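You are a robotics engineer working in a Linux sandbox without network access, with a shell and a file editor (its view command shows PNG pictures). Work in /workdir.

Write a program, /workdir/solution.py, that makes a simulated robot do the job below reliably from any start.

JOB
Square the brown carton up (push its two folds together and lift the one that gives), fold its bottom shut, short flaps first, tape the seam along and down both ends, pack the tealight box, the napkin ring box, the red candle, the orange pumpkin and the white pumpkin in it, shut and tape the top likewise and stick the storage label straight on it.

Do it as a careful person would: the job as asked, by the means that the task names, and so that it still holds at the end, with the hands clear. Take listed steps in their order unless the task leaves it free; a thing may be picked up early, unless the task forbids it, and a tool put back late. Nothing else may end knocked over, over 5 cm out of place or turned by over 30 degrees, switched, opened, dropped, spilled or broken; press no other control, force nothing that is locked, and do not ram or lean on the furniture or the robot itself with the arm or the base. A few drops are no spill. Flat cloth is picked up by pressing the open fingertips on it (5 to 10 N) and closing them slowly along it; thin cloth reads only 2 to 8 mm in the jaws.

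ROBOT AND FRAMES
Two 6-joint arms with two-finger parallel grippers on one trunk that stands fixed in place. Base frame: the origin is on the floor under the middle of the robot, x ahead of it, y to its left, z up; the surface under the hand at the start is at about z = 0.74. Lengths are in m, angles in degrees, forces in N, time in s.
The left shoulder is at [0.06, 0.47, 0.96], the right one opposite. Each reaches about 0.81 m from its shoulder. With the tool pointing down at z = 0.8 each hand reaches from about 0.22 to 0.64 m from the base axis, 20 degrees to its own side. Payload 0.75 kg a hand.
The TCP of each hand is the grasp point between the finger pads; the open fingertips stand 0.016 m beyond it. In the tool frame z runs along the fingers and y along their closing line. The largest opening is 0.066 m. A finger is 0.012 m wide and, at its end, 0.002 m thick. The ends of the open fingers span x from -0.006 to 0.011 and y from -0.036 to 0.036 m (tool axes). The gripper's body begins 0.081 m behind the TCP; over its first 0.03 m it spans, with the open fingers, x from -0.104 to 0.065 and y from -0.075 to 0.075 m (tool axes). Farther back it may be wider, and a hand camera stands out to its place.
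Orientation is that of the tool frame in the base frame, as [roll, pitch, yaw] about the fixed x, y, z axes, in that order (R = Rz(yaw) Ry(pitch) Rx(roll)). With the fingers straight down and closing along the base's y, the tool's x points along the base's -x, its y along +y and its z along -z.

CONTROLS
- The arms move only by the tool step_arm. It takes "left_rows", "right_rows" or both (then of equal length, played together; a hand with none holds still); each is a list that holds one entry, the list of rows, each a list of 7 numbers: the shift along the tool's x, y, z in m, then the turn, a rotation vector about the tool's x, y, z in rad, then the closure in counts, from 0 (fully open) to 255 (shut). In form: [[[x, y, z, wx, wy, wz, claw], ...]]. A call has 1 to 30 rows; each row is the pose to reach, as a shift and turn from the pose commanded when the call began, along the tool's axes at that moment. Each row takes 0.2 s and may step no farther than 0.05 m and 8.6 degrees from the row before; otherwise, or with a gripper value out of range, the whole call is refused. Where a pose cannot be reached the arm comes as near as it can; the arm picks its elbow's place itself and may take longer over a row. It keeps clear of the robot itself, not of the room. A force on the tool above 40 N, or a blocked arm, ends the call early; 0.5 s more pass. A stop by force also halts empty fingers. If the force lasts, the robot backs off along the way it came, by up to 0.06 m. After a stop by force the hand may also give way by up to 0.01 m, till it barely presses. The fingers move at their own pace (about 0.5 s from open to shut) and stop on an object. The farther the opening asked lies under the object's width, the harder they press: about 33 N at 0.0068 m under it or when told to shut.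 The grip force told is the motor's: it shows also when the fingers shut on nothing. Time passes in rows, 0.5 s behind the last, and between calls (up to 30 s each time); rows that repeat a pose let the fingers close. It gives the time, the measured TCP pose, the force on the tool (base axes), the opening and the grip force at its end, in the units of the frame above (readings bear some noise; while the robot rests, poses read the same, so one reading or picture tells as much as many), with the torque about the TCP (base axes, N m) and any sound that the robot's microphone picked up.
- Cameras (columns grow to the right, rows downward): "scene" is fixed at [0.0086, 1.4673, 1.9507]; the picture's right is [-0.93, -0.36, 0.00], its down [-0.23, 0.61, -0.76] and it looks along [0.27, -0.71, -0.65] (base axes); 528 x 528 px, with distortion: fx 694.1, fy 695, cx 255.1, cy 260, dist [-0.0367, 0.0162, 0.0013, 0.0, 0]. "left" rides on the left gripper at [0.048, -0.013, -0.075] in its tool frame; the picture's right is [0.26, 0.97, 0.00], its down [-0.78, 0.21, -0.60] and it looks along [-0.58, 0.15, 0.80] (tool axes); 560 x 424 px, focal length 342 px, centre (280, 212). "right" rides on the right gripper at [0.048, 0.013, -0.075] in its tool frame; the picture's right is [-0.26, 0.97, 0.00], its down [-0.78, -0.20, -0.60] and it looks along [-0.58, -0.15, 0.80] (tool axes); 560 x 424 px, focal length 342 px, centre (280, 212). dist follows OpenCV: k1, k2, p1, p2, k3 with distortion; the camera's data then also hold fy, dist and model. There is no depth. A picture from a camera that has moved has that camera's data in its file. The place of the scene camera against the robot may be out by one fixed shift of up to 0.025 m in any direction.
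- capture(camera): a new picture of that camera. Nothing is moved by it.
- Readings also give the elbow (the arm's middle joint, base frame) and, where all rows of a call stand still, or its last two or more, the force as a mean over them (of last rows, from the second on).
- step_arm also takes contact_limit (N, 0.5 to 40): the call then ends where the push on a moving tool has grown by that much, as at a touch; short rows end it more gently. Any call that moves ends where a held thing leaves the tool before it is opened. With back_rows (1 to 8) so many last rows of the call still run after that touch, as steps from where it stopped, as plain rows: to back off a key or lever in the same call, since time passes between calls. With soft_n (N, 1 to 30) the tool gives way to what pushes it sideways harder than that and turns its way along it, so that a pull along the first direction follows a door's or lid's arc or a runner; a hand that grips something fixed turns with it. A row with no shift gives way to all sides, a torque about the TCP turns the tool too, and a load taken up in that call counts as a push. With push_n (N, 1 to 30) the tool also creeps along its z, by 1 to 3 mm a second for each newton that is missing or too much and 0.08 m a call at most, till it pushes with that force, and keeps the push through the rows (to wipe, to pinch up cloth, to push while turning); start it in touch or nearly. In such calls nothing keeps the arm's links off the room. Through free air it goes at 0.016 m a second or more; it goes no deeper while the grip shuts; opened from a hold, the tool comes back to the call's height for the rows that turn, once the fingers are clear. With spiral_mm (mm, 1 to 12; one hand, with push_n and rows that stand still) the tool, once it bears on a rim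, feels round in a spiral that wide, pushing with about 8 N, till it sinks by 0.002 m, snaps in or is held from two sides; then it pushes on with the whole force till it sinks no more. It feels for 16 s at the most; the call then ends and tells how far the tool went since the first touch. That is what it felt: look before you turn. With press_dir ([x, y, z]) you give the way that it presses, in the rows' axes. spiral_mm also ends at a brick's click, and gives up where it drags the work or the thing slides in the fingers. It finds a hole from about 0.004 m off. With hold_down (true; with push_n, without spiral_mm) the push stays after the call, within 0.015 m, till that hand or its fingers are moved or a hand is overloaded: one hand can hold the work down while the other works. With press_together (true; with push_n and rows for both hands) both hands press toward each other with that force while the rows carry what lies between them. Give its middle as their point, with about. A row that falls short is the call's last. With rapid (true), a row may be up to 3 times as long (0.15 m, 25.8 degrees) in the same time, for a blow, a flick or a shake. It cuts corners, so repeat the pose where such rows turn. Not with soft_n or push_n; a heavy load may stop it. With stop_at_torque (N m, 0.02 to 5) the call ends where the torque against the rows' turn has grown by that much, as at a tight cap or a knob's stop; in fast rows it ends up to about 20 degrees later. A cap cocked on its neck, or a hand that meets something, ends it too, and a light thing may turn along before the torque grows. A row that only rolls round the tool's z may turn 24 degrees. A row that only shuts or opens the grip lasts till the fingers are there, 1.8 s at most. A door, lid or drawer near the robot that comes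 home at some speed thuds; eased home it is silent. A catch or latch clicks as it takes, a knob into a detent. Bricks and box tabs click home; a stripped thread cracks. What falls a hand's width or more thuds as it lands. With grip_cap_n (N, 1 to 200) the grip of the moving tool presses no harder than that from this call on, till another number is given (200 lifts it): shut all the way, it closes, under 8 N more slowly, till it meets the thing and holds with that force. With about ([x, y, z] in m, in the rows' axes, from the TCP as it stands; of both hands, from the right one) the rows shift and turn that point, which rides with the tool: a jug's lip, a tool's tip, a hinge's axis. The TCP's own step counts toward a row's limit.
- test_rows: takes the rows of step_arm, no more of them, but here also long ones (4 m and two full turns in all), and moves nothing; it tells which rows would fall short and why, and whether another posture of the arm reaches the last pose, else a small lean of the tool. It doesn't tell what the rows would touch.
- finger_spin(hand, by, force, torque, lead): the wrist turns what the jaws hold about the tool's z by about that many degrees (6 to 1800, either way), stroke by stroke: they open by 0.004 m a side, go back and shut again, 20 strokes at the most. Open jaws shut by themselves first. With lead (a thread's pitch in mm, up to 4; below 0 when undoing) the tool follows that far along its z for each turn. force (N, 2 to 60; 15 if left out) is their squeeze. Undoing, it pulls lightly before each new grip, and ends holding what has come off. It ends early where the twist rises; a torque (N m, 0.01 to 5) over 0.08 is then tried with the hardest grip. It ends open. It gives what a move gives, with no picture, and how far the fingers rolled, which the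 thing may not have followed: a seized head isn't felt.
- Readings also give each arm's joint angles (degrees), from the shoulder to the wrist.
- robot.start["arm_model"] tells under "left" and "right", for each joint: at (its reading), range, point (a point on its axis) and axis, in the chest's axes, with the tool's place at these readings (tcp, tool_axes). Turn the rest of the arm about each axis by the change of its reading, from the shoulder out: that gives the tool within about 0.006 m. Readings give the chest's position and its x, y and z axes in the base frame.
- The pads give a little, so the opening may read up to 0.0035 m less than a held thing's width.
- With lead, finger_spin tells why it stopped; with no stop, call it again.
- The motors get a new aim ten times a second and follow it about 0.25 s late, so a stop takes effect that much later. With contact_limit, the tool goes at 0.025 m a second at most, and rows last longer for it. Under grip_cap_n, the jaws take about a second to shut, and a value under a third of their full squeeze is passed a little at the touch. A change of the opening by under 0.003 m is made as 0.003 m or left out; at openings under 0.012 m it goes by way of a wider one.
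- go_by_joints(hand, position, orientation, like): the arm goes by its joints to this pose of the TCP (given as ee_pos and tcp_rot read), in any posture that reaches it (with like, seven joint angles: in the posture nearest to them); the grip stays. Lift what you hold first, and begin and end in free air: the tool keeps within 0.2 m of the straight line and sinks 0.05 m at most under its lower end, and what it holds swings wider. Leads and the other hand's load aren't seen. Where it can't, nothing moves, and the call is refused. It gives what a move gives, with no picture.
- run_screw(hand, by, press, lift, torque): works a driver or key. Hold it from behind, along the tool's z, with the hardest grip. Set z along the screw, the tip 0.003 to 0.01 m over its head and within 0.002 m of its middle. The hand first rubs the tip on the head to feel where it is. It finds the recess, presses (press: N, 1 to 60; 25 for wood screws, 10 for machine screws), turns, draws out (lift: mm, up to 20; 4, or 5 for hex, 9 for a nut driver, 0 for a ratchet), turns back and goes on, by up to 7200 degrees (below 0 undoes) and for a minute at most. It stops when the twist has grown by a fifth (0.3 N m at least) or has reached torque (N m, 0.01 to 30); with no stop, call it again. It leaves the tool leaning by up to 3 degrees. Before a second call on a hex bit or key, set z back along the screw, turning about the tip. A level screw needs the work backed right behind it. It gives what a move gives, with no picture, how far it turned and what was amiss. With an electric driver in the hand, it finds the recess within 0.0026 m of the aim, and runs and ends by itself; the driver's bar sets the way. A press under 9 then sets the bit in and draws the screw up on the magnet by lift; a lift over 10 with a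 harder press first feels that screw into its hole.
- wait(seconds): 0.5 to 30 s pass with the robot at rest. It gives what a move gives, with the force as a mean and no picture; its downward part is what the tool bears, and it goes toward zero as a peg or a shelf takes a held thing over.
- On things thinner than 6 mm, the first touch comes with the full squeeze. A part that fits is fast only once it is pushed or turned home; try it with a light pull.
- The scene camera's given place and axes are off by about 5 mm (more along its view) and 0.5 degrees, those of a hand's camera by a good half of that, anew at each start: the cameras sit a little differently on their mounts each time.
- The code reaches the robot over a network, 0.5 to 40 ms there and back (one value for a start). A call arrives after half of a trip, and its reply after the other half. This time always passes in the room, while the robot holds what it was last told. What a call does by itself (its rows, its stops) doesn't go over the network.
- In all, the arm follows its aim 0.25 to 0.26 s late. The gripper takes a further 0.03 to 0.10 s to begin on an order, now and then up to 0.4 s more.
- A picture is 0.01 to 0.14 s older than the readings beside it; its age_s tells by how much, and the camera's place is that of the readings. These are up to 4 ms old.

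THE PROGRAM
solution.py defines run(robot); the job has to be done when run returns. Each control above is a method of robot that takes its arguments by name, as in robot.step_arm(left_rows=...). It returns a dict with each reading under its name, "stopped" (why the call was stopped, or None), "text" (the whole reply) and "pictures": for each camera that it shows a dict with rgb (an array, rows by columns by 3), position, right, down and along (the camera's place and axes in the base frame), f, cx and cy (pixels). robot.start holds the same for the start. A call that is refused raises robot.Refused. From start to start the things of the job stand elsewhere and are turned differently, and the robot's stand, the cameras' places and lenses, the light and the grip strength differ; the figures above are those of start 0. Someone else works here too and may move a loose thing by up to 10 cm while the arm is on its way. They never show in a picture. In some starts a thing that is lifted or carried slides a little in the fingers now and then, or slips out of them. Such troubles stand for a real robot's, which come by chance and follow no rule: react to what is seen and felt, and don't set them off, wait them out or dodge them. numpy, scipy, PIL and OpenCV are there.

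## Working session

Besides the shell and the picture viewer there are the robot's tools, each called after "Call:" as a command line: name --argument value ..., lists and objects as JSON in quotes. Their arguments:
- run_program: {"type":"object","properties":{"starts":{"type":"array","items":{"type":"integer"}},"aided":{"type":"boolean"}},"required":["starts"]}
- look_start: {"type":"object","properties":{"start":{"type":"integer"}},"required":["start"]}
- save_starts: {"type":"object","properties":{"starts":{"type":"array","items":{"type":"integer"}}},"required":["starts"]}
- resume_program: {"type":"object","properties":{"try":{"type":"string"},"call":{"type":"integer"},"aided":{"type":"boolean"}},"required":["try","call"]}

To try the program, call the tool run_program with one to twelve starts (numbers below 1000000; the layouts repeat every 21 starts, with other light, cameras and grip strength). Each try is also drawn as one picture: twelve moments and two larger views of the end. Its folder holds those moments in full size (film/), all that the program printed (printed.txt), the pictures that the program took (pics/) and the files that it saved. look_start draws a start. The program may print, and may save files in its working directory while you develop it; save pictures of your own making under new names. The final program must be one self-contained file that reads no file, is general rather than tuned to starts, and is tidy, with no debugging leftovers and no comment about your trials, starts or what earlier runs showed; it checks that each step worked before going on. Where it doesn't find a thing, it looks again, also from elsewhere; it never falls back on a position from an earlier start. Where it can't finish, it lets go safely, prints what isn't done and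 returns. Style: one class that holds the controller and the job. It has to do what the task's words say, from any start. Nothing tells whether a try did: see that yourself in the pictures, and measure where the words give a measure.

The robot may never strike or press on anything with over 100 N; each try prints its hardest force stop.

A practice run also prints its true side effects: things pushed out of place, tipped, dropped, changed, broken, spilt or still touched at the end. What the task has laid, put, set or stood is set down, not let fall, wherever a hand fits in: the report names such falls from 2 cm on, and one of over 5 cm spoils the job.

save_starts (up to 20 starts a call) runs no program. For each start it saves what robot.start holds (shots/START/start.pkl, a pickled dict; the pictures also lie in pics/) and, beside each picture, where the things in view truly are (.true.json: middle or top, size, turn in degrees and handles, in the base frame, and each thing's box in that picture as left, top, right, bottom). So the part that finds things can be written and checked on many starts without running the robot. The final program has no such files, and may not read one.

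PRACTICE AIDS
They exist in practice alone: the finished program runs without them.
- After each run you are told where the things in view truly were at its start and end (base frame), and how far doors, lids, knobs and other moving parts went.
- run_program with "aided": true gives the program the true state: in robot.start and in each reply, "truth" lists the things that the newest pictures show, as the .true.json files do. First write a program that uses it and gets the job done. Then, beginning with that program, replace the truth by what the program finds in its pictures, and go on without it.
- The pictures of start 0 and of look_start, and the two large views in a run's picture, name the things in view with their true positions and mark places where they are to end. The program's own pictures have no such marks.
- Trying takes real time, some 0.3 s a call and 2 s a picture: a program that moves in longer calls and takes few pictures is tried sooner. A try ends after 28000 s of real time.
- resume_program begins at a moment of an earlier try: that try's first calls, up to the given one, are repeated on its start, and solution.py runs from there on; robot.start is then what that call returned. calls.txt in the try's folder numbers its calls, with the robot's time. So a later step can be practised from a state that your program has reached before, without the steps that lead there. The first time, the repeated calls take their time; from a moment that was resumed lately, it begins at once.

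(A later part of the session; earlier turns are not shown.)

```bash
cd /workdir; wc -l src/*.py; cat src/00_head.py src/10_ctrl.py
```

```text
   243 src/00_head.py
   456 src/10_ctrl.py
   183 src/15_plan.py
   121 src/20_calib.py
   197 src/30_see.py
    85 src/35_things.py
   432 src/40_carton.py
   322 src/50_tape.py
   157 src/60_pack.py
   113 src/70_label.py
    98 src/90_job.py
  2407 total
"""Erect, tape, pack, close and label a carton with two arms."""
import itertools
import re
from types import SimpleNamespace

import cv2
import numpy as np
from scipy import ndimage
from scipy.spatial.transform import Rotation

HANDS = ("left", "right")
SIDE = {"left": -1.0, "right": 1.0}
OTHER = {"left": "right", "right": "left"}
TABLE = 0.74
X, Y, Z = np.eye(3)

# The arms: links, joint ranges and how their soft servos trail a command.
SHOULDER = {"left": np.array([0.06, 0.47, 0.96]), "right": np.array([0.06, -0.47, 0.96])}
UPPER_ARM = np.array([0.0595, 0.0, 0.3])
FOREARM = 0.3
WRIST_TO_TCP = 0.1997
TIP = 0.016
JOINT_RANGE = np.radians([[-175, 175], [-104, 70], [2, 178], [-175, 175], [-105, 126], [-175, 175]])
STIFFNESS = np.array([43.0, 265.0, 227.0, 78.0, 37.0, 10.4])
SAG_PER_NM = np.radians([0.0, 0.149, 0.156, 0.65, 0.3, 2.8])
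FRICTION = np.radians([0.1, 0.116, 0.42, 0.12, 0.19, 0.2])
FRICTION_PER_NM = np.radians([0.0, 0.093, 0.0, 0.0, 0.0, 0.0])
SWEEP = np.array([1.0, 1.0, 1.0, 0.3, 0.3, 0.1])
MOST_LAG = 0.047
MOST_LIFT = 11.2
ROW_TIME = 0.2
OPEN, SHUT = 0, 255

# The hand behind its fingers, as blocks in the tool frame: rail, two cameras and wrist.
HAND_BLOCKS = [((-0.02, -0.077, -0.095), (0.02, 0.077, -0.07)), ((0.02, -0.03, -0.1), (0.065, 0.03, -0.07)),
               ((-0.115, -0.03, -0.135), (-0.02, 0.03, -0.088)), ((-0.04, -0.04, -0.23), (0.04, 0.04, -0.095))]

# The carton: from its middle to the long and short walls and to their creases; its flaps and card.
HALF = (0.087, 0.122)
CREASE = (0.056, 0.052)
FLAP = 0.0855
CARD = 0.004
FLOOR = 0.008
TOP, END = CREASE[0] + CARD / 2, HALF[1] + CARD / 2

# The folds of the flat carton, from the middle of its lower long wall, and the spots of the hands that bear on them.
FOLD = {"left": 0.12, "right": -0.29}
FOLD_TIP = {"left": np.array([-0.005, 0.0, TIP]), "right": np.array([0.002, -0.012, TIP])}
FOLD_JAWS = {"left": 0.066, "right": 0.024}
FINGER_BACK = np.array([0.002, 0.018, TIP - 0.038])

# Where the carton best stands; for each kind of work, the hand that has to reach farthest, the place about the
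# carton's foot to which it takes its wrist, and how far from the shoulder that may be, and how much this matters.
WORK_PLACE = np.array([0.38, -0.02])
FAR_WRISTS = {"packing": ("left", (0, 0.03, 0.3), 0.572, 2.5), "folding": ("right", (0.01, -0.35, 0.14), 0.575, 1),
              "taping": ("right", (-0.2, 0.29, 0.3), 0.545, 1)}

# A weak grip must hold the gun nearly level at the last wall; the hand's rail then hangs here, and has to clear the trunk.
WEAK_GRIP, LOW_RAIL = 26, (-0.09, 0.307, 0)

# Shares of a model's edges that are found in the pictures when it fits well, and at the least.
GOOD_FIT, FAIR_FIT = 0.46, 0.41

# Joint angles (degrees) at which a hand rests, without and with the gun, and from which it looks over the table.
REST, GUN_REST = (10, -15, 105, 0, 90, 10), (42, -9, 106, 77, -30, -75)
SURVEY = [(20, 5, 95, 0, 95, 20), (0, 15, 100, 65, 75, 20), (25, 30, 50, 50, 70, 105), (45, 10, 65, 10, 85, 140),
          (45, 10, 90, -25, 115, -35), (30, 25, 60, -35, 100, -55), (50, 15, 80, -55, 55, -100),
          (35, -10, 120, -50, 75, -80), (35, -15, 105, 5, 105, -10)]

TRIES = 8


class Unfinished(Exception):
    """A step of the job could not be done."""


def closure(width):
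    """The gripper's counts for an opening."""
    return 255 * (1 - width / 0.066)


def unit(v):
    v = np.asarray(v, float)
    return v / np.linalg.norm(v, axis=-1, keepdims=True)


def turn(axis, degrees):
    """Rotation matrix about an axis."""
    return cv2.Rodrigues(np.asarray(axis, float) * np.radians(degrees))[0]


def pose(position=(0, 0, 0), rotation=None):
    out = np.eye(4)
    out[:3, 3] = position
    if rotation is not None:
        out[:3, :3] = rotation
    return out


def inverse(frame):
    return pose(-frame[:3, :3].T @ frame[:3, 3], frame[:3, :3].T)


def apply(frame, points):
    return np.asarray(points, float) @ frame[:3, :3].T + frame[:3, 3]


def rotvec(rotation):
    return Rotation.from_matrix(rotation).as_rotvec()


def blend(a, b, share):
    """The pose a share of the way from a to b."""
    swing = cv2.Rodrigues(rotvec(a[:3, :3].T @ b[:3, :3]) * share)[0]
    return pose(a[:3, 3] + share * (b[:3, 3] - a[:3, 3]), a[:3, :3] @ swing)


def gap(a, b):
    """Distance (m) and angle (degrees) between two poses."""
    return (np.linalg.norm(a[:3, 3] - b[:3, 3]),
            np.degrees(np.linalg.norm(rotvec(a[:3, :3].T @ b[:3, :3]))))


def aim(along, jaws):
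    """Tool rotation with the fingers along one direction and closing as nearly as can be along another."""
    z = unit(along)
    x = unit(np.cross(jaws, z))
    return np.column_stack([x, np.cross(z, x), z])


def at_tip(point, rotation, tip=TIP * Z):
    """Tool pose that puts the middle between the fingertips, or another spot of the tool, at a point."""
    return pose(np.asarray(point, float) - rotation @ tip, rotation)


def arm_chain(hand, q):
    """Points and axes of the six joints, and the tool's pose."""
    s, deg = SIDE[hand], np.degrees(q)
    r1 = turn(Z, s * deg[0])
    r2 = r1 @ turn(Y, deg[1])
    r3 = r2 @ turn(Y, deg[2])
    r4 = r3 @ turn(Z, s * deg[3])
    r5 = r4 @ turn(Y, deg[4])
    shoulder = SHOULDER[hand]
    elbow = shoulder + r2 @ UPPER_ARM
    wrist = elbow + FOREARM * r3[:, 2]
    points = np.array([shoulder, shoulder, elbow, wrist, wrist, wrist])
    axes = np.array([s * Z, r1[:, 1], r1[:, 1], s * r3[:, 2], r4[:, 1], s * r5[:, 2]])
    return points, axes, pose(wrist + WRIST_TO_TCP * r5[:, 2], r5 @ turn(Z, s * deg[5]))


def arm_postures(hand, tool):
    """The two sets of joint angles that give a tool pose, and how far inside its reach the wrist is."""
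    s = SIDE[hand]
    w = tool[:3, 3] - WRIST_TO_TCP * tool[:3, 2] - SHOULDER[hand]
    upper, crook = np.linalg.norm(UPPER_ARM), np.arctan2(UPPER_ARM[0], UPPER_ARM[2])
    bend = np.arccos(np.clip((w @ w - upper ** 2 - FOREARM ** 2) / (2 * upper * FOREARM), -1, 1))
    q1 = np.arctan2(w[1], w[0])
    q2 = (np.arctan2(np.hypot(w[0], w[1]), w[2]) - crook
          - np.arctan2(FOREARM * np.sin(bend), upper + FOREARM * np.cos(bend)))
    q3 = bend + crook
    rest = (turn(Z, np.degrees(q1)) @ turn(Y, np.degrees(q2 + q3))).T @ tool[:3, :3]
    postures = []
    for flip in (1, -1):
        q4 = np.arctan2(flip * rest[1, 2], flip * rest[0, 2])
        q5 = flip * np.arccos(np.clip(rest[2, 2], -1, 1))
        roll = (turn(Z, np.degrees(q4)) @ turn(Y, np.degrees(q5))).T @ rest
        postures.append(np.array([s * q1, q2, q3, s * q4, q5, s * np.arctan2(roll[1, 0], roll[0, 0])]))
    return postures, upper + FOREARM - np.linalg.norm(w)


def nearest_posture(hand, tool, near):
    postures, spare = arm_postures(hand, tool)
    return min(postures, key=lambda q: np.abs(q - near).sum()), spare


def in_range(q, margin=0.0):
    return bool((q > JOINT_RANGE[:, 0] + margin).all() and (q < JOINT_RANGE[:, 1] - margin).all())


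def stages(route, pace):
    """Postures in even steps along a route of postures, without its first."""
    steps = []
    for start, end in zip(route, route[1:]):
        change = np.abs(end - start)
        count = max(change.sum() / 0.33, change @ [0.6, 0.6, 0.4, 0.15, 0.2, 0.0] / 0.08) / pace
        steps += list(np.linspace(start, end, int(count) + 2)[1:])
    return steps


def levers(hand, q, point):
    """How a point of the tool moves with each joint."""
    points, axes, tool = arm_chain(hand, q)
    return np.cross(axes, apply(tool, point) - points)


def weight_torques(hand, q, load=None):
    """Torque of the links' weight, and of a load (mass, place in the tool frame), at each joint."""
    points, axes, tool = arm_chain(hand, q)
    masses = [(0.79, points[1] + 0.69 * (points[2] - points[1]), 2),
              (0.73, points[2] + 0.625 * (points[3] - points[2]), 3),
              (0.75, apply(tool, [-0.008, 0.0, -0.105]), 6)]
    if load is not None:
        masses.append((load[0], apply(tool, load[1]), 6))
    torques = np.zeros(6)
    for mass, place, joints in masses:
        lever = place - points[:joints]
        torques[:joints] += 9.81 * mass * (axes[:joints, 1] * lever[:, 0] - axes[:joints, 0] * lever[:, 1])
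    return torques


def camera_mount(hand):
    """Nominal pose of a hand's camera in its tool frame."""
    s = SIDE[hand]
    return pose([0.048, 0.0136 * s, -0.0748], aim([-0.5768, -0.1525 * s, 0.8025], [-0.7757, -0.2057 * s, -0.5966]))


def small_motion(shift, swing):
    return pose(shift, cv2.Rodrigues(np.asarray(swing, float))[0])


def robust_step(misses, x, width):
    """One step of a fit of values x, each expected within about one of zero, that discounts misses beyond a width."""
    miss = misses(x)
    slope = np.column_stack([(misses(x + 1e-3 * e) - miss) / 1e-3 for e in np.eye(len(x))])
    weight = 0.5 / (1 + (miss / width) ** 2) ** 2 / width ** 2
    return x - np.linalg.solve(slope.T @ (slope * weight[:, None]) + np.eye(len(x)), slope.T @ (weight * miss) + x)


def project(view, points):
    """Pixels at which points show in a view, and their depths."""
    local = apply(inverse(view.frame), points)
    depth = local[..., 2]
    flat = local[..., :2] / np.maximum(depth, 1e-3)[..., None]
    return flat * view.f + view.centre, depth


def sight(view, pixels):
    """Unit rays through pixels, in the camera's axes."""
    flat = (np.asarray(pixels, float) - view.centre) / view.f
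    return unit(np.concatenate([flat, np.ones_like(flat[..., :1])], axis=-1))


def block_points(low, high, step=0.008):
    """Points all over the faces of an upright block."""
    grid = np.stack(np.meshgrid(*[np.linspace(a, b, int(np.ceil((b - a) / step)) + 1) for a, b in zip(low, high)]), -1)
    grid = grid.reshape(-1, 3)
    return grid[(np.isclose(grid, low) | np.isclose(grid, high)).any(1)]


def block(frame, low, high):
    """A solid: the frame at its middle and its half sizes."""
    low, high = np.asarray(low, float), np.asarray(high, float)
    return frame @ pose((low + high) / 2), (high - low) / 2


def clearance(points, solids, enough=0.05):
    """Least distance from points to solids, up to what is enough; below zero where a point lies inside one.

    A solid with only two half sizes is an upright cylinder.
    """
    least = enough
    low, high = points.min(0), points.max(0)
    for frame, half in solids:
        if np.linalg.norm(np.clip(frame[:3, 3], low, high) - frame[:3, 3]) > np.linalg.norm(half) + max(least, 0):
            continue
        local = (points - frame[:3, 3]) @ frame[:3, :3]
        if len(half) == 2:
            local = np.column_stack([np.hypot(local[:, 0], local[:, 1]), local[:, 2]])
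        beyond = np.abs(local) - half
        beyond = beyond[(beyond < least).all(1)]
        if len(beyond):
            least = min(least, (np.linalg.norm(np.maximum(beyond, 0), axis=1) + np.minimum(beyond.max(1), 0)).min())
    return least


def finger_points(width):
    """Points on the two tapering fingers, in the tool frame."""
    back, across, outer, side = np.reshape(np.meshgrid(np.arange(0, 0.088, 0.007), (-1, 0, 1), (0, 1), (-1, 1)), (4, -1))
    wide, thick = np.interp(back, [0, 0.056], [0.006, 0.027]), np.interp(back, [0, 0.056], [0.003, 0.025])
    return np.column_stack([0.002 + across * wide, side * (width / 2 + outer * thick), TIP - back])


HAND_POINTS = np.vstack([block_points(low, high, 0.016) for low, high in HAND_BLOCKS])


def carton_at(frame, skew=0.0, upper=(0, 0, 0, 0), lower=(0, 0, 0, 0)):
    """A state of the carton: y runs along its seam, z toward its upper flaps, and sides count from +x round z."""
    return SimpleNamespace(frame=frame, skew=skew, upper=np.array(upper, float), lower=np.array(lower, float))


def altered(record, **changes):
    return SimpleNamespace(**{**vars(record), **changes})


def lying_carton(floor, opening):
    """The carton lying on a long wall, whose middle is floor, and opened by so many degrees."""
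    middle = CARD * Z + turn(X, 90 - opening) @ Z * (HALF[0] - CARD / 2)
    return carton_at(floor @ pose(middle, turn(Y, -90)), opening - 90)


def wall_frame(carton, side):
    """Frame in the middle of a wall, with x out of it."""
    inner = turn(Z, 90 * side + carton.skew * (1 - side % 2)) @ X * (HALF[side % 2] - CARD / 2)
    return carton.frame @ pose(inner, turn(Z, 90 * side + carton.skew * (side % 2))) @ pose(X * CARD / 2)


def flap_frame(carton, side, angle, end=1):
    """Frame on a flap's crease, with z along the flap and x out of its outer face."""
    return wall_frame(carton, side) @ pose(rotation=turn(X, 90 - 90 * end)) @ pose(CREASE[side % 2] * Z, turn(Y, -angle))


def carton_solids(carton):
    """The four walls, four upper and four lower flaps."""
    sizes = [np.array([CARD / 2, HALF[1 - side % 2] - CARD / 2, CREASE[side % 2]]) for side in range(4)]
    solids = [(wall_frame(carton, side), size) for side, size in enumerate(sizes)]
    for end, angles in ((1, carton.upper), (-1, carton.lower)):
        solids += [(flap_frame(carton, side, angle, end) @ pose(Z * FLAP / 2), np.array([CARD / 2, sizes[side][1] - 0.002, FLAP / 2]))
                   for side, angle in enumerate(angles)]
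    return solids


def hidden(eye, points, solids):
    """Which points are hidden from an eye by solids."""
    out = np.zeros(len(points), bool)
    for frame, half in solids:
        start, way = apply(inverse(frame), eye), (points - eye) @ frame[:3, :3] + 1e-12
        shares = np.sort([(half - 0.0003 - start) / way, (0.0003 - half - start) / way], axis=0)
        out |= np.maximum(shares[0].max(1), 0) < np.minimum(shares[1].min(1), 1)
    return out


def along_lines(vertices, lines, step):
    """Spots at even steps along lines between vertices: the line of each, and its share of the way."""
    counts = np.round(np.linalg.norm(vertices[lines[:, 0]] - vertices[lines[:, 1]], axis=1) / step).astype(int)
    return np.repeat(lines, counts, axis=0), np.concatenate([(np.arange(count) + 0.5) / count for count in counts])[:, None]


def corners(low, high):
    return np.array(list(itertools.product(*zip(low, high))))


def lathe(profile, middle=(0, 0)):
    """Points on a round body, given by radii and heights."""
    return np.array([(middle[0] + radius * np.cos(a), middle[1] + radius * np.sin(a), height)
                     for radius, height in profile for a in np.arange(24) * np.pi / 12])


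FOOTPRINT = block_points([-0.09, -0.125, 0.03], [0.09, 0.125, 0.03], 0.02)
BLOCK_EDGES = np.array([(k, k | bit) for k in range(8) for bit in (1, 2, 4) if not k & bit])

# Colours against the table's, in logs: red over green, blue over green, and green from darkest to lightest.
COLOURS = {"wood": [(0.02, -0.04, -1.2, 0.4), (-0.07, 0.1, -1.2, 0.5), (0.1, -0.13, -1.2, -0.1), (0.18, -0.13, -1.5, -0.4),
< truncated lines 367-431 >
...BELOW if name == GUN and frame[2, 2] < -0.95 else SHAPES[name]


def thing_solids(name, frame):
    """Solids round a loose thing."""
    solids = []
    for _, points in SHAPES[name]:
        middle, half = block(frame, points.min(0), points.max(0))
        solids.append((middle, half if len(points) == 8 else half[1:]))
    if name == GUN:
        solids[1] = block(frame, [0.17, -0.03, -0.028], [0.225, 0.02, 0.025])
        solids.append((frame @ pose([0.236, -0.026, 0]), np.array([0.021, 0.028])))
    return solids


class CartonPacker:
    """Drives the two arms through the job."""

    def __init__(self, robot):
        self.robot = robot
        self.dice = np.random.default_rng(0)
        self.things = {}
        self.berth = 0.0
        self.fixtures = [(pose(shoulder - 0.06 * Z), np.array([0.09, 0.11])) for shoulder in SHOULDER.values()]
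        self.heard = ""
        self.carton = None
        self.guesses = []
        self.packed = {}
        self.gun_place = None
        self.gun_out = False
        self.weak_grip = False
        self.taped = False
        self.passes = 0
        self.feeder = None
        self.label_aside = None
        self.bare = np.ones(len(TAPE_SPOTS), bool)
        self.troubles = 0
        self.table_edge = 0.2
        self.arms = {}
        for hand in HANDS:
            q = np.radians(np.delete(robot.start[f"{hand}_joint angles"], 2))
            self.arms[hand] = SimpleNamespace(
                read=q, goal=q, asked=q, sent=None, pinned=True, lean=np.zeros(6), trim=np.zeros(6), claw=OPEN, load=None,
                push=np.zeros(3), point=TIP * Z, holds=None, grip=None, wood=None,
                offsets=np.zeros(6), base=np.eye(4), mount=camera_mount(hand), width=0.066, force=np.zeros(3))
        self.note(robot.start)

    # ---------------------------------------------------------------- the controller

    def note(self, reply):
        """Take over the readings of a reply."""
        self.reply = reply
        self.heard += " ".join(line for line in reply["text"].splitlines() if line.startswith("heard"))
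        for hand, arm in self.arms.items():
            rotation = Rotation.from_euler("xyz", reply[f"{hand}_tcp_rot"], degrees=True).as_matrix()
            told = np.radians(np.delete(reply[f"{hand}_joint angles"], 2))
            fine = nearest_posture(hand, pose(reply[f"{hand}_ee_pos"], rotation), told)[0]
            arm.read = fine if np.abs(fine - told).max() < 0.004 else told
            arm.width = reply[f"{hand}_width"]
            arm.force = np.array(reply[f"{hand}_force"])
        return reply

    def tool_at(self, hand, q):
        """True pose of the tool at these joint readings."""
        arm = self.arms[hand]
        return arm.base @ arm_chain(hand, q + arm.offsets)[2]

    def tool(self, hand):
        return self.tool_at(hand, self.arms[hand].read)

    def goal(self, hand):
        return self.tool_at(hand, self.arms[hand].goal)

    def postures(self, hand, tool, margin=0.03):
        """Joint readings at which the tool truly has a pose."""
        arm = self.arms[hand]
        postures, spare = arm_postures(hand, inverse(arm.base) @ tool)
        return [q - arm.offsets for q in postures if spare > margin / 5 and in_range(q - arm.offsets, margin)]

    def posture(self, hand, tool, near, margin=0.01):
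        """Joint readings, close to given ones, at which the tool has a pose.

        The tool may lean a little aside: where the wrist is nearly straight, so that the forearm need not spin round,
        and where the shoulder cannot raise the arm.
        """
        arm = self.arms[hand]
        wanted, last = inverse(arm.base) @ tool, near + arm.offsets
        q, spare = nearest_posture(hand, wanted, last)
        free = np.ones(6)
        play = np.arcsin(min(1, np.interp(abs(q[4]), [0.2, 0.42], [0.15, 0]) / (abs(q[4]) + 1e-6)))
        if play:
            q, free[3] = q + np.clip((last - q)[3], -play, play) * np.array([0, 0, 0, 1, 0, -1]), 0
        if q[1] < last[1] and self.stalls(hand, near):
            q[1], free[1] = last[1], 0
        for _ in range(0 if free.all() else 5):
            _, axes, now = arm_chain(hand, q)
            miss = np.r_[apply(wanted, arm.point) - apply(now, arm.point), 0.01 * rotvec(wanted[:3, :3] @ now[:3, :3].T)]
            q += np.linalg.lstsq(np.hstack([levers(hand, q, arm.point), 0.01 * axes]).T * free, miss, rcond=None)[0]
        if spare < margin / 5 or not in_range(q - arm.offsets, margin):
            raise Unfinished(f"the {hand} hand cannot reach {np.round(tool[:3, 3], 3)}")
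        return q - arm.offsets

    def stalls(self, hand, q):
        """Whether an arm and its load are stretched too far out for the shoulder to raise them."""
        return self.arms[hand].load is not None and weight_torques(hand, q, self.arms[hand].load)[1] > MOST_LIFT

    def command(self, hand, q):
        """The pose to ask for so that the soft joints, with their sag and friction, arrive at q."""
        arm = self.arms[hand]
        arm.lean = np.clip(arm.lean + (q - arm.goal) / np.radians(0.08), -1, 1)
        arm.goal = q
        torques = weight_torques(hand, q, arm.load)
        lead = (FRICTION + FRICTION_PER_NM * np.abs(torques)) * arm.lean - SAG_PER_NM * torques
        strain = levers(hand, q, arm.point) @ arm.push / STIFFNESS
        lead += strain / max(1, np.linalg.norm(strain @ levers(hand, q, TIP * Z)) / MOST_LAG)
        arm.asked = q + lead + arm.trim
        return arm_chain(hand, arm.asked)[2]

    def jump(self, hand, q):
        """Go to a posture by an absolute command, which also pins down what the robot was last told.

        Close to the robot's body that is refused: the arm then stays where it is, and its command is only estimated.
        """
        arm = self.arms[hand]
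        arm.sent, arm.pinned = self.command(hand, q), True
        try:
            self.note(self.robot.go_by_joints(
                hand=hand, position=arm.sent[:3, 3].tolist(), like=np.degrees(np.insert(q, 2, 0)).tolist(),
                orientation=Rotation.from_matrix(arm.sent[:3, :3]).as_euler("xyz", degrees=True).tolist()))
        except self.robot.Refused:
            arm.goal = arm.read
            arm.sent, arm.pinned = self.command(hand, arm.read), False

    def play(self, tracks, pushes=None, jolts=2, **options):
        """Run joint tracks (hand -> postures, one a row) together.

        pushes gives the forces that hands are to exert by the last row, and from then on.
        jolts is how often the move is taken up again after a stop by force at a hand that pushes on purpose.
        """
        count = max(len(track) for track in tracks.values())
        ramps = {hand: np.linspace(arm.push, (pushes or {}).get(hand, arm.push), count + 1)[1:] for hand, arm in self.arms.items()}
        steps = {hand: np.pad(tracks.get(hand, [arm.goal]), ((0, count), (0, 0)), "edge")[:count] for hand, arm in self.arms.items()}
        for first in range(0, count, 30):
            rows = {f"{hand}_rows": [self.rows(hand, steps[hand][first:first + 30], ramps[hand][first:])] for hand in tracks}
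            reply = self.note(self.robot.step_arm(**rows, rapid=True, **options))
            short = re.findall(r"(left|right) hand out of reach", reply["text"])
            self.berth += 0.01 * ("meet the robot's body" in reply["text"])
            if reply["stopped"] or any(np.abs(self.arms[hand].read - self.arms[hand].goal).max() > 0.6 for hand in short):
                self.relax()
                jolt = re.search(r"row (\d+) \((left|right) hand\): the force", reply["stopped"] or "")
                if not (jolts and jolt and ramps[jolt[2]].any()):
                    raise Unfinished(f"a move fell short: {reply['stopped'] or 'out of reach'}")
                row = first + int(jolt[1]) - 1
                self.play({hand: np.linspace(arm.goal, steps[hand][row], 5) for hand, arm in self.arms.items()},
                          {hand: ramps[hand][row] * (0.8 if hand == jolt[2] else 1) for hand in HANDS}, jolts - 1)
                return self.play({hand: steps[hand][row:] for hand in tracks}, pushes, jolts - 1, **options)
            for hand in short:
                self.jump(hand, self.arms[hand].goal)

    def rows(self, hand, track, pushes):
        """The rows that lead a hand along a track while it exerts these forces."""
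        arm, rows = self.arms[hand], []
        origin = inverse(arm.sent)
        for q, arm.push in zip(track, pushes):
            arm.sent = self.command(hand, q)
            step = origin @ arm.sent
            rows.append([*step[:3, 3].tolist(), *rotvec(step[:3, :3]).tolist(), arm.claw])
        return rows

    def relax(self):
        """Let both hands stay where they are, without pushing."""
        for hand, arm in self.arms.items():
            arm.goal, arm.lean, arm.push = arm.read, np.zeros(6), np.zeros(3)
            self.jump(hand, arm.read)

    def track(self, starts, paths, speed, spin, margin=0.01):
        """Joint tracks that lead the tools from postures along straight lines through poses, in step with each other."""
        last = {hand: self.tool_at(hand, q) for hand, q in starts.items()}
        tracks = {hand: [q] for hand, q in starts.items()}
        for k in range(max(len(path) for path in paths.values())):
            ends = {hand: path[min(k, len(path) - 1)] for hand, path in paths.items()}
            time = max(np.max(np.divide(gap(last[hand], end), (speed, spin))) for hand, end in ends.items())
            done, shares = 0, list(np.linspace(1, 0, int(time / ROW_TIME - 1e-6) + 1, endpoint=False))
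            while shares:
                row = {hand: self.posture(hand, blend(last[hand], end, shares[-1]), tracks[hand][-1], margin)
                       for hand, end in ends.items()}
                if all(np.abs(q - tracks[hand][-1]).max() < 0.28 for hand, q in row.items()):
                    done = shares.pop()
                    for hand, q in row.items():
                        tracks[hand].append(q)
                elif shares[-1] - done > 1e-4:
                    shares.append((shares[-1] + done) / 2)
                else:
                    raise Unfinished("a wrist cannot follow its way")
            last = ends
        return {hand: track[1:] for hand, track in tracks.items()}

    def move(self, speed=0.15, spin=50, exact=False, pushes=None, **paths):
        """Move hands through true tool poses, as in move(left=pose, right=[pose, pose])."""
        paths = {hand: [path] if isinstance(path, np.ndarray) else list(path) for hand, path in paths.items()}
        self.play(self.track({hand: self.arms[hand].goal for hand in paths}, paths, speed, spin), pushes)
        if exact:
            self.settle(*paths)

    def swing(self, **routes):
        """Move hands through free air by turning their joints evenly from posture to posture."""
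        tracks = {}
        for hand, route in routes.items():
            arm = self.arms[hand]
            arm.trim, arm.push = np.zeros(6), np.zeros(3)
            tracks[hand] = stages([arm.goal, *route], 0.5 if arm.holds else 1.0)
        self.play(tracks)

    def settle(self, *hands, tolerance=0.0015):
        """In free air, trim the command till the tools are where they are meant to be."""
        for _ in range(3):
            off = [hand for hand in hands
                   if gap(self.tool(hand), self.goal(hand))[0] > tolerance and not self.stalls(hand, self.arms[hand].goal)]
            if not off:
                return
            for hand in off:
                arm = self.arms[hand]
                error = arm.goal - arm.read
                arm.trim = arm.trim + np.clip(error, -0.03, 0.03) * np.where(error * arm.lean > 0, 0.9, 0.3)
                arm.lean = np.clip(arm.lean + error / np.radians(0.15), -1, 1)
            self.play({hand: [self.arms[hand].goal] for hand in off})

    def claw(self, rows=3, cap=None, **closures):
        """Set grippers, as in claw(left=SHUT)."""
        for hand, closure in closures.items():
            self.arms[hand].claw = float(closure)
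        options = {} if cap is None else {"grip_cap_n": cap}
        self.play({hand: [self.arms[hand].goal] * rows for hand in closures}, **options)

    def press(self, rows=3, **forces):
        """Change the forces that hands exert where they are, as in press(left=-5 * Z)."""
        self.play({hand: [self.arms[hand].goal] * rows for hand in forces}, forces)

    def feel(self, way, most, *hands):
        """Move hands along a way in small steps, till each is held back by what it touches."""
        def strain(hand):
            return np.array([(self.goal(hand) - self.tool(hand))[:3, 3] @ way, -self.arms[hand].force @ way])

        limits = {hand: strain(hand) + (0.01, 15) for hand in hands}
        for _ in range(int(most / 0.002)):
            before = {hand: strain(hand) for hand in hands}
            self.move(**{hand: self.shifted(hand, 0.002 * way) for hand in hands})
            hands = [hand for hand in hands if (strain(hand) < limits[hand]).all()]
            limits.update({hand: strain(hand) + (0.0055, 12) for hand in hands if strain(hand)[0] < before[hand][0] + 0.0008})
            if not hands:
                return
        raise Unfinished(f"the {hands[0]} hand touches nothing")

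    def felt(self, hand):
        """Force on a hand's working point, from how far its joints are pushed off their command."""
        arm = self.arms[hand]
        torques = weight_torques(hand, arm.read, arm.load)
        doubt = FRICTION + FRICTION_PER_NM * np.abs(torques)
        off = (arm.read - arm.asked - SAG_PER_NM * torques) / doubt
        give = levers(hand, arm.read, arm.point) / (STIFFNESS * doubt)[:, None]
        return np.linalg.solve(give.T @ give + np.eye(3) / 15 ** 2, give.T @ off)

    def arm_solids(self, hand, q=None):
        """Blocks round an arm, its hand and what it holds."""
        arm = self.arms[hand]
        joints, _, tool = arm_chain(hand, (arm.read if q is None else q) + arm.offsets)
        links = [block(pose(a, aim(b - a, np.cross(Z, joints[3] - joints[0]))), [-0.035, -0.035, -0.03], [0.035, 0.035, 0.32])
                 for a, b in (joints[1:3], joints[2:4])]
        fingers = [block(tool, [0.002 - wide, -arm.width / 2 - wide, TIP - far], [0.002 + wide, arm.width / 2 + wide, TIP - near])
                   for near, far, wide in ((0, 0.02, 0.01), (0.02, 0.04, 0.018), (0.04, 0.086, 0.026))]
        return links + fingers + [block(tool, *ends) for ends in HAND_BLOCKS] + (
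            thing_solids(arm.holds, tool @ arm.grip) if arm.holds else [])

    def shifted(self, hand, shift):
        return pose(shift) @ self.goal(hand)

    def pause(self, seconds):
        self.note(self.robot.wait(seconds=seconds))

    def tip(self, hand):
        """Where a hand's working point is."""
        return apply(self.tool(hand), self.arms[hand].point)
```

```bash
cd /workdir; cat src/50_tape.py
```

```text
    # ---------------------------------------------------------------- taping

    @staticmethod
    def gun_lift(place, grip, last, swivel, first):
        """Tool poses that take the gun off the table, rolled on edge first so that its weight cannot twist it in the pads."""
        edge = pose([ROLLER[0], -0.04, -0.029])
        rolled = [place @ edge @ pose(rotation=turn(Z, yaw) @ turn(X, roll)) @ inverse(edge) @ grip
                  for yaw, roll in np.linspace((0, first), (swivel, last), 4)]
        return [*rolled, pose(0.16 * Z) @ rolled[-1]]

    def at_roller(self, y, z, lean=0, pitch=0):
        """Pose of the right hand from which the gun hangs with its roller at a place in the plane of the seam."""
        rotation = turn(Y, pitch) @ turn(X, -lean) @ np.column_stack([-Z, -Y, -X])
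        return self.carton.frame @ at_tip([0, y, z], rotation, ROLLER) @ inverse(self.arms["right"].grip)

    def hang_gun(self, grip):
        """Note how the gun sits in the right hand."""
        arm = self.arms["right"]
        arm.grip, arm.load, arm.point = grip, (GUN_MASS, apply(grip, GUN_MIDDLE)), apply(grip, ROLLER)

    def fetch_gun(self):
        """Take the gun by its handle, with the fingers slid right up to the roll, where its weight twists it least."""
        arm = self.arms["right"]

        def lift(*turns):
            return self.gun_lift(place, GUN_GRIP, *turns)[1:]

        def take(last, swivel, first):
            grip = self.things[GUN] @ pose(rotation=turn(X, first)) @ GUN_GRIP
            short, beyond = (pose(far * self.things[GUN][:3, 0]) @ grip for far in (-0.011, 0.007))
            return [short @ pose(-0.07 * Z), short, beyond, *self.gun_lift(self.things[GUN], GUN_GRIP, last, swivel, first)[1:]]

        arm.claw, arm.point = OPEN, TIP * Z
        plan = self.come_to("right", GUN, lambda: self.begin("right", take, GUN_TURNS, self.room(GUN)))
        self.move(0.06, exact=True, right=plan.path[1])
        self.claw(3, 200, right=closure(0.027))
        self.move(0.03, right=plan.path[2])
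        place = self.things[GUN]
        if self.gun_place is None:
            self.gun_place = place
        self.grasp("right", GUN, 200)
        self.gun_out = True
        self.weak_grip |= self.reply["right_finger_force"] < WEAK_GRIP
        self.hang_gun(inverse(GUN_GRIP))
        turns = [turns for turns in GUN_TURNS if turns[2] == plan.option[2]]
        self.move(0.06, 30, right=self.plan("right", lift, turns, self.room("table"), arm.width, onward=True).path)
        self.report_gun()

    def return_gun(self):
        """Lay the gun where it was first taken from."""
        arm = self.arms["right"]

        def lay(*turns):
            down = self.gun_lift(pose(0.001 * Z) @ self.gun_place, inverse(arm.grip), *turns)[::-1]
            back = pose(-0.008 * self.gun_place[:3, 0]) @ down[-1]
            return [*down, back, back @ pose(-0.07 * Z)]

        path = self.begin("right", lay, GUN_TURNS, self.room("table"), arm.width).path
        self.move(0.08, exact=True, right=blend(*path[:2], 0.9))
        self.report_gun()
        self.move(0.04, 30, right=path[1:-2])
        self.release("right", 0.03)
        self.move(0.05, right=path[-2])
        arm.claw = OPEN
        self.move(right=path[-1])
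        self.tidy_gun()

    def tidy_gun(self):
        """See to it that the gun lies in its place."""
        for _ in range(3):
            self.locate("right", GUN)
            self.say("gun back", gap(self.things[GUN] @ pose(GUN_MIDDLE), self.gun_place @ pose(GUN_MIDDLE)))
            if np.less(gap(self.things[GUN] @ pose(GUN_MIDDLE), self.gun_place @ pose(GUN_MIDDLE)), (0.025, 15)).all():
                self.gun_out = False
                return
            self.bring_gun_home()
        raise Unfinished("the tape gun is not back in its place")

    def bring_gun_home(self):
        """Lift the stray gun by its handle, so that it swings down between the pads, and lay it in its place, head first."""
        def station(frame, slope, pitch, drag=0.0, lift=0.0):
            head = [0.263 - drag * min(1, slope / 50), 0, lift - REST_HEIGHT[GUN]]
            place = apply(self.resting(GUN, frame), head + turn(Y, slope) @ [-0.255, 0, frame[2, 3] - TABLE])
            return np.array([*place, np.degrees(np.arctan2(-frame[0, 1], frame[1, 1])), pitch, 0])

        def dangle(drag, first, second, jaws, round_by):
            on_edge = abs(self.things[GUN][2, 2]) < 0.7
            stray = self.things[GUN] @ pose(rotation=turn(X, -90 * on_edge))
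            home = self.gun_place @ pose([0, -0.043, -0.011], turn(Z, -7)) if on_edge else self.gun_place
            inward = drag * unit(SHOULDER["right"][:2] - apply(stray, ROLLER)[:2])
            up = [station(stray, slope, first + share * (second - first), 0, lift) + [*share * inward, 0, round_by, 0, 0]
                  for slope, share, lift in ((0, 0, 0), (25, 0, 0), (50, 0.4, 0), (72, 1, 0), (72, 1, 0.06))]
            down = [station(home, *stage) for stage in (
                (72, 10, 0.05, 0.06), (72, 45, 0.025, 0.04), *[(slope, slope * 0.6, 0.025) for slope in (72, 60, 45, 30, 15, 0)])]
            tip_over = [down[-1] + [*home[:3, :3] @ [0, 0.022, 0.013], 0, 0, -45]] if on_edge else []
            path = [at_tip(stage[:3], turn(Z, stage[3]) @ turn(X, stage[5]) @ turn(Y, -stage[4]) @ aim(-Z, jaws * Y), 0.01 * Z)
                    for stage in (*up, *np.linspace(up[-1], down[0], 6)[1:-1], *down, *tip_over)]
            return [path[0] @ pose(-0.07 * Z), *path, path[-1] @ pose(-0.07 * Z)]

        arm = self.arms["right"]
        arm.claw, arm.point = OPEN, TIP * Z
        options = list(itertools.product((0, 0.07, 0.14, 0.22), (0, 25, -25, 45, -45), (0, 30, -30), (1, -1),
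                                         np.add.outer((0, 14, -14), (0, 360, -360)).ravel()))
        path = self.come_to("right", GUN, lambda: self.begin("right", dangle, options, self.room(GUN))).path
        self.move(0.06, exact=True, right=path[1])
        self.grasp("right", GUN, 16, 0.034)
        for stretch, share in ((path[2:5], 0.5), (path[5:12], 1), (path[12:-1], 0.45)):
            for tool in stretch:
                self.move(0.08, pushes={"right": share * 9.81 * GUN_MASS * Z}, right=tool)
                self.report_dangle()
        self.press(right=0 * Z)
        self.release("right")
        self.things[GUN] = self.gun_place
        self.move(right=path[-1])

    def measure_gun(self):
        """Show the gun to the left camera, to learn just how it hangs in the right hand; tell whether it hangs well."""
        self.rest("right")
        tool, grip = self.tool("right"), self.arms["right"].grip
        views = [self.view_of("left", apply(tool @ grip, 0.1 * X), bearing, 15, 0.33) for bearing in (-25, 15)]
        fits = []
        for twist in (0, 12, -12, 24, 36, 48, 60):
            fits.append(self.fit_thing(GUN, views, tool @ pose(rotation=turn(Y, -twist)) @ grip, (0.006, 0.002, 0.005, 0.03, 0.07, 0.02)))
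            frame, quality = max(fits, key=lambda fit: fit[1])
            if quality > GOOD_FIT:
                break
        self.report_gun(frame, quality, views)
        if quality > 0.15:
            self.hang_gun(inverse(self.tool("right")) @ frame)
        return quality > 0.25 and np.less(gap(frame @ GUN_GRIP, tool), (0.015, 10)).all()

    def ready_gun(self):
        """Have the gun hang well in the right hand, putting it down and taking it anew if it does not."""
        for _ in range(3):
            if not self.arms["right"].holds:
                self.fetch_gun()
            if self.measure_gun():
                return
            self.return_gun()
        raise Unfinished("the tape gun does not hang as it should")

    def tape_seam(self):
        """Lay the tape up one end, along the seam and down the other end, while the left hand holds the flaps shut.

        At the ends the gun lies as flat as there is room for, since a press across it would pry it from the pads.
        """
        flaps = (5, 1, 5, 1) if self.bare[3:-3].any() else 0
        if self.troubles:
            self.see_carton(("left", "left"), skew=0.5, flaps=flaps)
        self.arrange("taping")
        self.ready_gun()
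        self.see_carton(("left", "left"), skew=0.5, flaps=flaps)
        box = self.carton.frame
        over, beside = TOP + ROLLER_RADIUS + 0.01, END + ROLLER_RADIUS

        def up(flattest):
            leans = -np.minimum(np.interp(box[2, 3] + END_SPOTS - TABLE, [0.072, 0.095], [64, 76]), flattest)
            return [self.at_roller(-beside - 0.04, 0.06, leans[0]), self.at_roller(-beside - 0.012, END_SPOTS[0], leans[0]),
                    *[self.at_roller(-beside, z, lean) for z, lean in zip(END_SPOTS, leans)],
                    self.at_roller(-beside - 0.012, over, leans[-1]), self.at_roller(-beside, over)]

        def roll(low, rise, pitch):
            return [*first, self.at_roller(0, over - 0.01), self.at_roller(SEAM[1], over), self.at_roller(beside + 0.015, over, 25),
                    self.at_roller(beside + 0.012, TOP, low + rise, pitch),
                    self.at_roller(beside, 0.043, low + 0.8 * rise, pitch), self.at_roller(beside, 0.012, low, pitch)]

        def bear(x, y, bearing, lean):
            return [box @ at_tip([x, y, TOP + z], turn(Z, bearing) @ turn(Y, lean) @ aim(-Z, -Y)) for z in (0.072 if x == 0 else 0.03, 0.005)]

        def straddle(lean):
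            return [*bear(0, 0.06, 90, lean), bear(0.06, 0.05, 30, 55)[0]]

        def hold(path):
            self.move(exact=True, left=path[0])
            self.move(0.03, left=path[1])
            self.press(left=-10 * Z)
            self.st("hold")
            if abs(self.tip("left")[2] - box[2, 3] - TOP - 0.004) > 0.008:
                raise Unfinished("the flaps do not close under the left hand")

        solids = self.room("carton", "table")
        leans = [(low, rise, pitch) for low, rise, pitch in itertools.product((90, 85, 80, 75, 70, 65, 60, 52, 44), (0, 10, 20), (0, 15, 22))
                 if self.weak_grip and low + rise <= 90 or low <= 80 and low + rise <= 85 and pitch < 20]
        first = self.plan("right", up, [(76,), (65,), (45,), (0,)], solids, 0.022).path
        path = self.begin("right", roll, leans, solids, 0.022).path
        self.arms["left"].claw, self.arms["left"].point = OPEN, TIP * Z
        astride = self.begin("left", straddle, [(40,), (30,), (50,)]).path
        self.check_carton("left")
        hold(astride)
        if self.bare[:4].any():
            self.move(0.06, exact=True, right=path[1])
            self.tape_end(path[2:5], box[:3, 1], 5)
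        self.move(0.05, 30, right=path[5:7])
        self.lay_tape(SEAM[0], -0.01)
        swept = sum([self.arm_solids("right", q) for q in self.follow("right", self.arms["right"].goal, path[7:])[::3]], [])
        self.move(0.06, pushes={"left": 0 * Z}, left=self.shifted("left", 0.025 * Z))
        self.arms["left"].claw = closure(0.03)
        hold(self.plan("left", bear, list(itertools.product([0.06], (0.05, 0.08), (45, 30, 15), (50, 60))), swept, 0.03, onward=True).path)
        self.lay_tape(-0.01, SEAM[1])
        self.move(0.05, pushes={"right": 0 * Z}, right=[path[8]] * 2)
        if self.bare[-4:].any():
            self.move(0.05, 30, right=path[9:11])
            self.tape_end(path[11:], -box[:3, 1], 3.5)
            clear = [self.shifted("right", far * box[:3, 1]) for far in (0, 0.004, 0.008, 0.012)]
            self.move(0.04, right=[tool for tool in clear if self.postures("right", tool, 0.01)])
        self.move(0.06, pushes={"left": 0 * Z}, left=self.shifted("left", 0.05 * Z))
        self.arms["left"].claw, self.carton.upper[:], self.taped = OPEN, 90, True
        self.st("off", "")
        self.draw_in_gun()
        self.report_gun()

    def tape_shade(self, view, spot, facing):
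        """How much yellower than the card beside it a spot of the seam shows in a view; not a number where it does not show."""
        box, shades = self.carton.frame, []
        for across in ((-0.015, -0.008, 0.008, 0.015), (-0.05, -0.038, 0.038, 0.05)):
            points = apply(box, [spot + x * X + far * np.cross(X, facing) for x in across for far in (-0.003, 0, 0.003)])
            pixels = project(view, points)[0].T[::-1]
            shown = ndimage.map_coordinates(view.clear, pixels, order=0) & (unit(view.frame[:3, 3] - points) @ box[:3, :3] @ facing > 0.3)
            green, blue = (ndimage.map_coordinates(view.rgb[..., k] + 6.0, pixels[:, shown], order=1) for k in (1, 2))
            shades.append(np.median(np.log(green / blue)) if shown.sum() > 3 else np.nan)
        return shades[0] - shades[1]

    def bare_spots(self):
        """Look along the seam and at both ends; tell for each spot of the tape's way whether it is bare."""
        views = self.see_carton(skew=0.5, flaps=(3, 0, 3, 0))
        for bearings in ((0, 55), (30, 30)):
            for hand, bearing in zip(HANDS, bearings):
                views.append(self.view_of(hand, apply(self.carton.frame, [0, -SIDE[hand] * END, 0.04]), bearing, 42, 0.27))
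            shades = np.array([[self.tape_shade(view, *spot) for spot in TAPE_SPOTS] for view in views])
            for row in shades: self.say("tape", " ".join("  ." if np.isnan(x) else "%3d" % (100 * x) for x in row))
            covered = (shades > 0.15).any(0)
            if covered.all():
                break
        return ~covered

    def check_tape(self):
        """See that the flaps stay shut and that the tape runs along the seam and down both ends."""
        self.bare, self.taped, self.passes = self.bare_spots(), False, self.passes + 1
        self.weak_grip |= self.bare[-1]
        if self.carton.upper.min() < 76 or self.bare[1:-1].any() or (self.bare.any() and self.passes < 3):
            raise Unfinished("the tape does not cover the seam and both ends")
        self.bare[:], self.passes = True, 0

    def draw_in_gun(self):
        """Tuck the gun in with wrist and elbow, where there is room for that, so that the shoulder can raise it."""
        arm = self.arms["right"]
        if not self.stalls("right", arm.goal):
            return
        self.rest("left")
        bearing, reach, _, *wrist = np.degrees(arm.goal)

        def tucked(bearing, reach, bend):
            return np.radians([bearing, reach, bend, 85, -102, np.clip(reach + bend - 258, -168, -120)])

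        def strain(choice):
            q = tucked(choice[0], reach, choice[1])
            return (max(weight_torques("right", q, arm.load)[1], MOST_LIFT - 0.3) + (abs(choice[0] - bearing) + choice[1]) / 1000
                    + 50 * max(0, 0.02 - self.margin("right", q, self.room(), arm.width)))

        free, bend = min(itertools.product(np.linspace(bearing - 30, 0, 8), range(20, 90, 4)), key=strain)
        self.say("tuck", bearing, reach, free, bend, strain((free, bend)))
        self.swing(right=[np.radians([bearing, reach, 20, *wrist]), tucked(bearing - 30, reach, 20), tucked(free, reach, 20),
                          tucked(free, reach, bend), tucked(free, 15, bend + 45)])

    def tape_end(self, stations, inward, hardest):
        """Press the tape onto an end wall spot by spot, harder and harder till it is heard to take or the jaws give."""
        arm = self.arms["right"]
        for tool in stations:
            self.heard, width = "", arm.width
            self.move(0.04, 30, right=pose(-self.roller_miss(0.03)[2] * Z) @ tool)
            for force in np.arange(2.0, hardest + 0.1, 0.5):
                if "rip" in self.heard or arm.width > width + 0.001:
                    break
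                self.press(right=force * inward)
                self.report_gun(tag=force)
            self.press(right=0 * inward)

    def roller_miss(self, most):
        """How far the roller is from where it is meant to be, in the carton's axes."""
        miss = (self.tip("right") - apply(self.goal("right"), self.arms["right"].point)) @ self.carton.frame[:3, :3]
        if np.linalg.norm(miss) > most:
            raise Unfinished("the roller runs off its way")
        return miss

    def set_roller(self, y):
        """Set the roller lightly on the seam; the touch teaches just how low it hangs in the hand."""
        arm = self.arms["right"]
        if arm.push.any():
            self.move(0.05, pushes={"right": 0 * Z}, right=[self.shifted("right", 0.008 * Z)] * 2)
        self.move(0.05, exact=True, right=self.at_roller(y, TOP + ROLLER_RADIUS + 0.01))
        self.move(0.02, pushes={"right": -3.7 * Z}, right=[self.at_roller(y, TOP + ROLLER_RADIUS)] * 3)
        self.report_gun(tag="set")
        tool = self.tool("right")
        self.hang_gun(inverse(tool) @ pose(-(0.001 + self.roller_miss(0.02)[2]) * Z) @ tool @ arm.grip)

    def lay_tape(self, start, end):
        """Roll the tape on along a stretch of the seam, and again harder unless it was heard coming off the roll all the way."""
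        for harder in (1, 1.25):
            self.heard = ""
            if harder > 1 or not self.arms["right"].push.any():
                self.set_roller(start)
            if self.roll_along(start, end, harder * TOP_PRESS) < 0.045 or not self.bare[3:-3].any():
                return
        raise Unfinished("no tape comes off the roll")

    def roll_along(self, start, end, press):
        """Roll along the seam, pulling as hard as the roller drags; gives the longest stretch without a sound of tape."""
        rips, pull = [start], 0.5
        for y in [*np.arange(start, end, 0.006), *[end] * 3]:
            self.move(0.04, pushes={"right": self.carton.frame[:3, :3] @ [0, pull, -press]},
                      right=[self.at_roller(y, TOP + ROLLER_RADIUS)] * 2)
            if abs(y) > 0.1: self.report_gun(tag=round(pull, 1))
            ahead = self.roller_miss(0.025)[1]
            pull = np.clip(pull - 100 * ahead, 0, 2)
            if "rip" in self.heard:
                rips.append(y + ahead)
            self.heard = ""
            if y + ahead > end - 0.0015 or rips[-1] > SEAM[1] - 0.015:
                break
        self.say("rips", (np.sort(rips) * 1e3).round())
        return np.diff([*rips, end]).max()
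```

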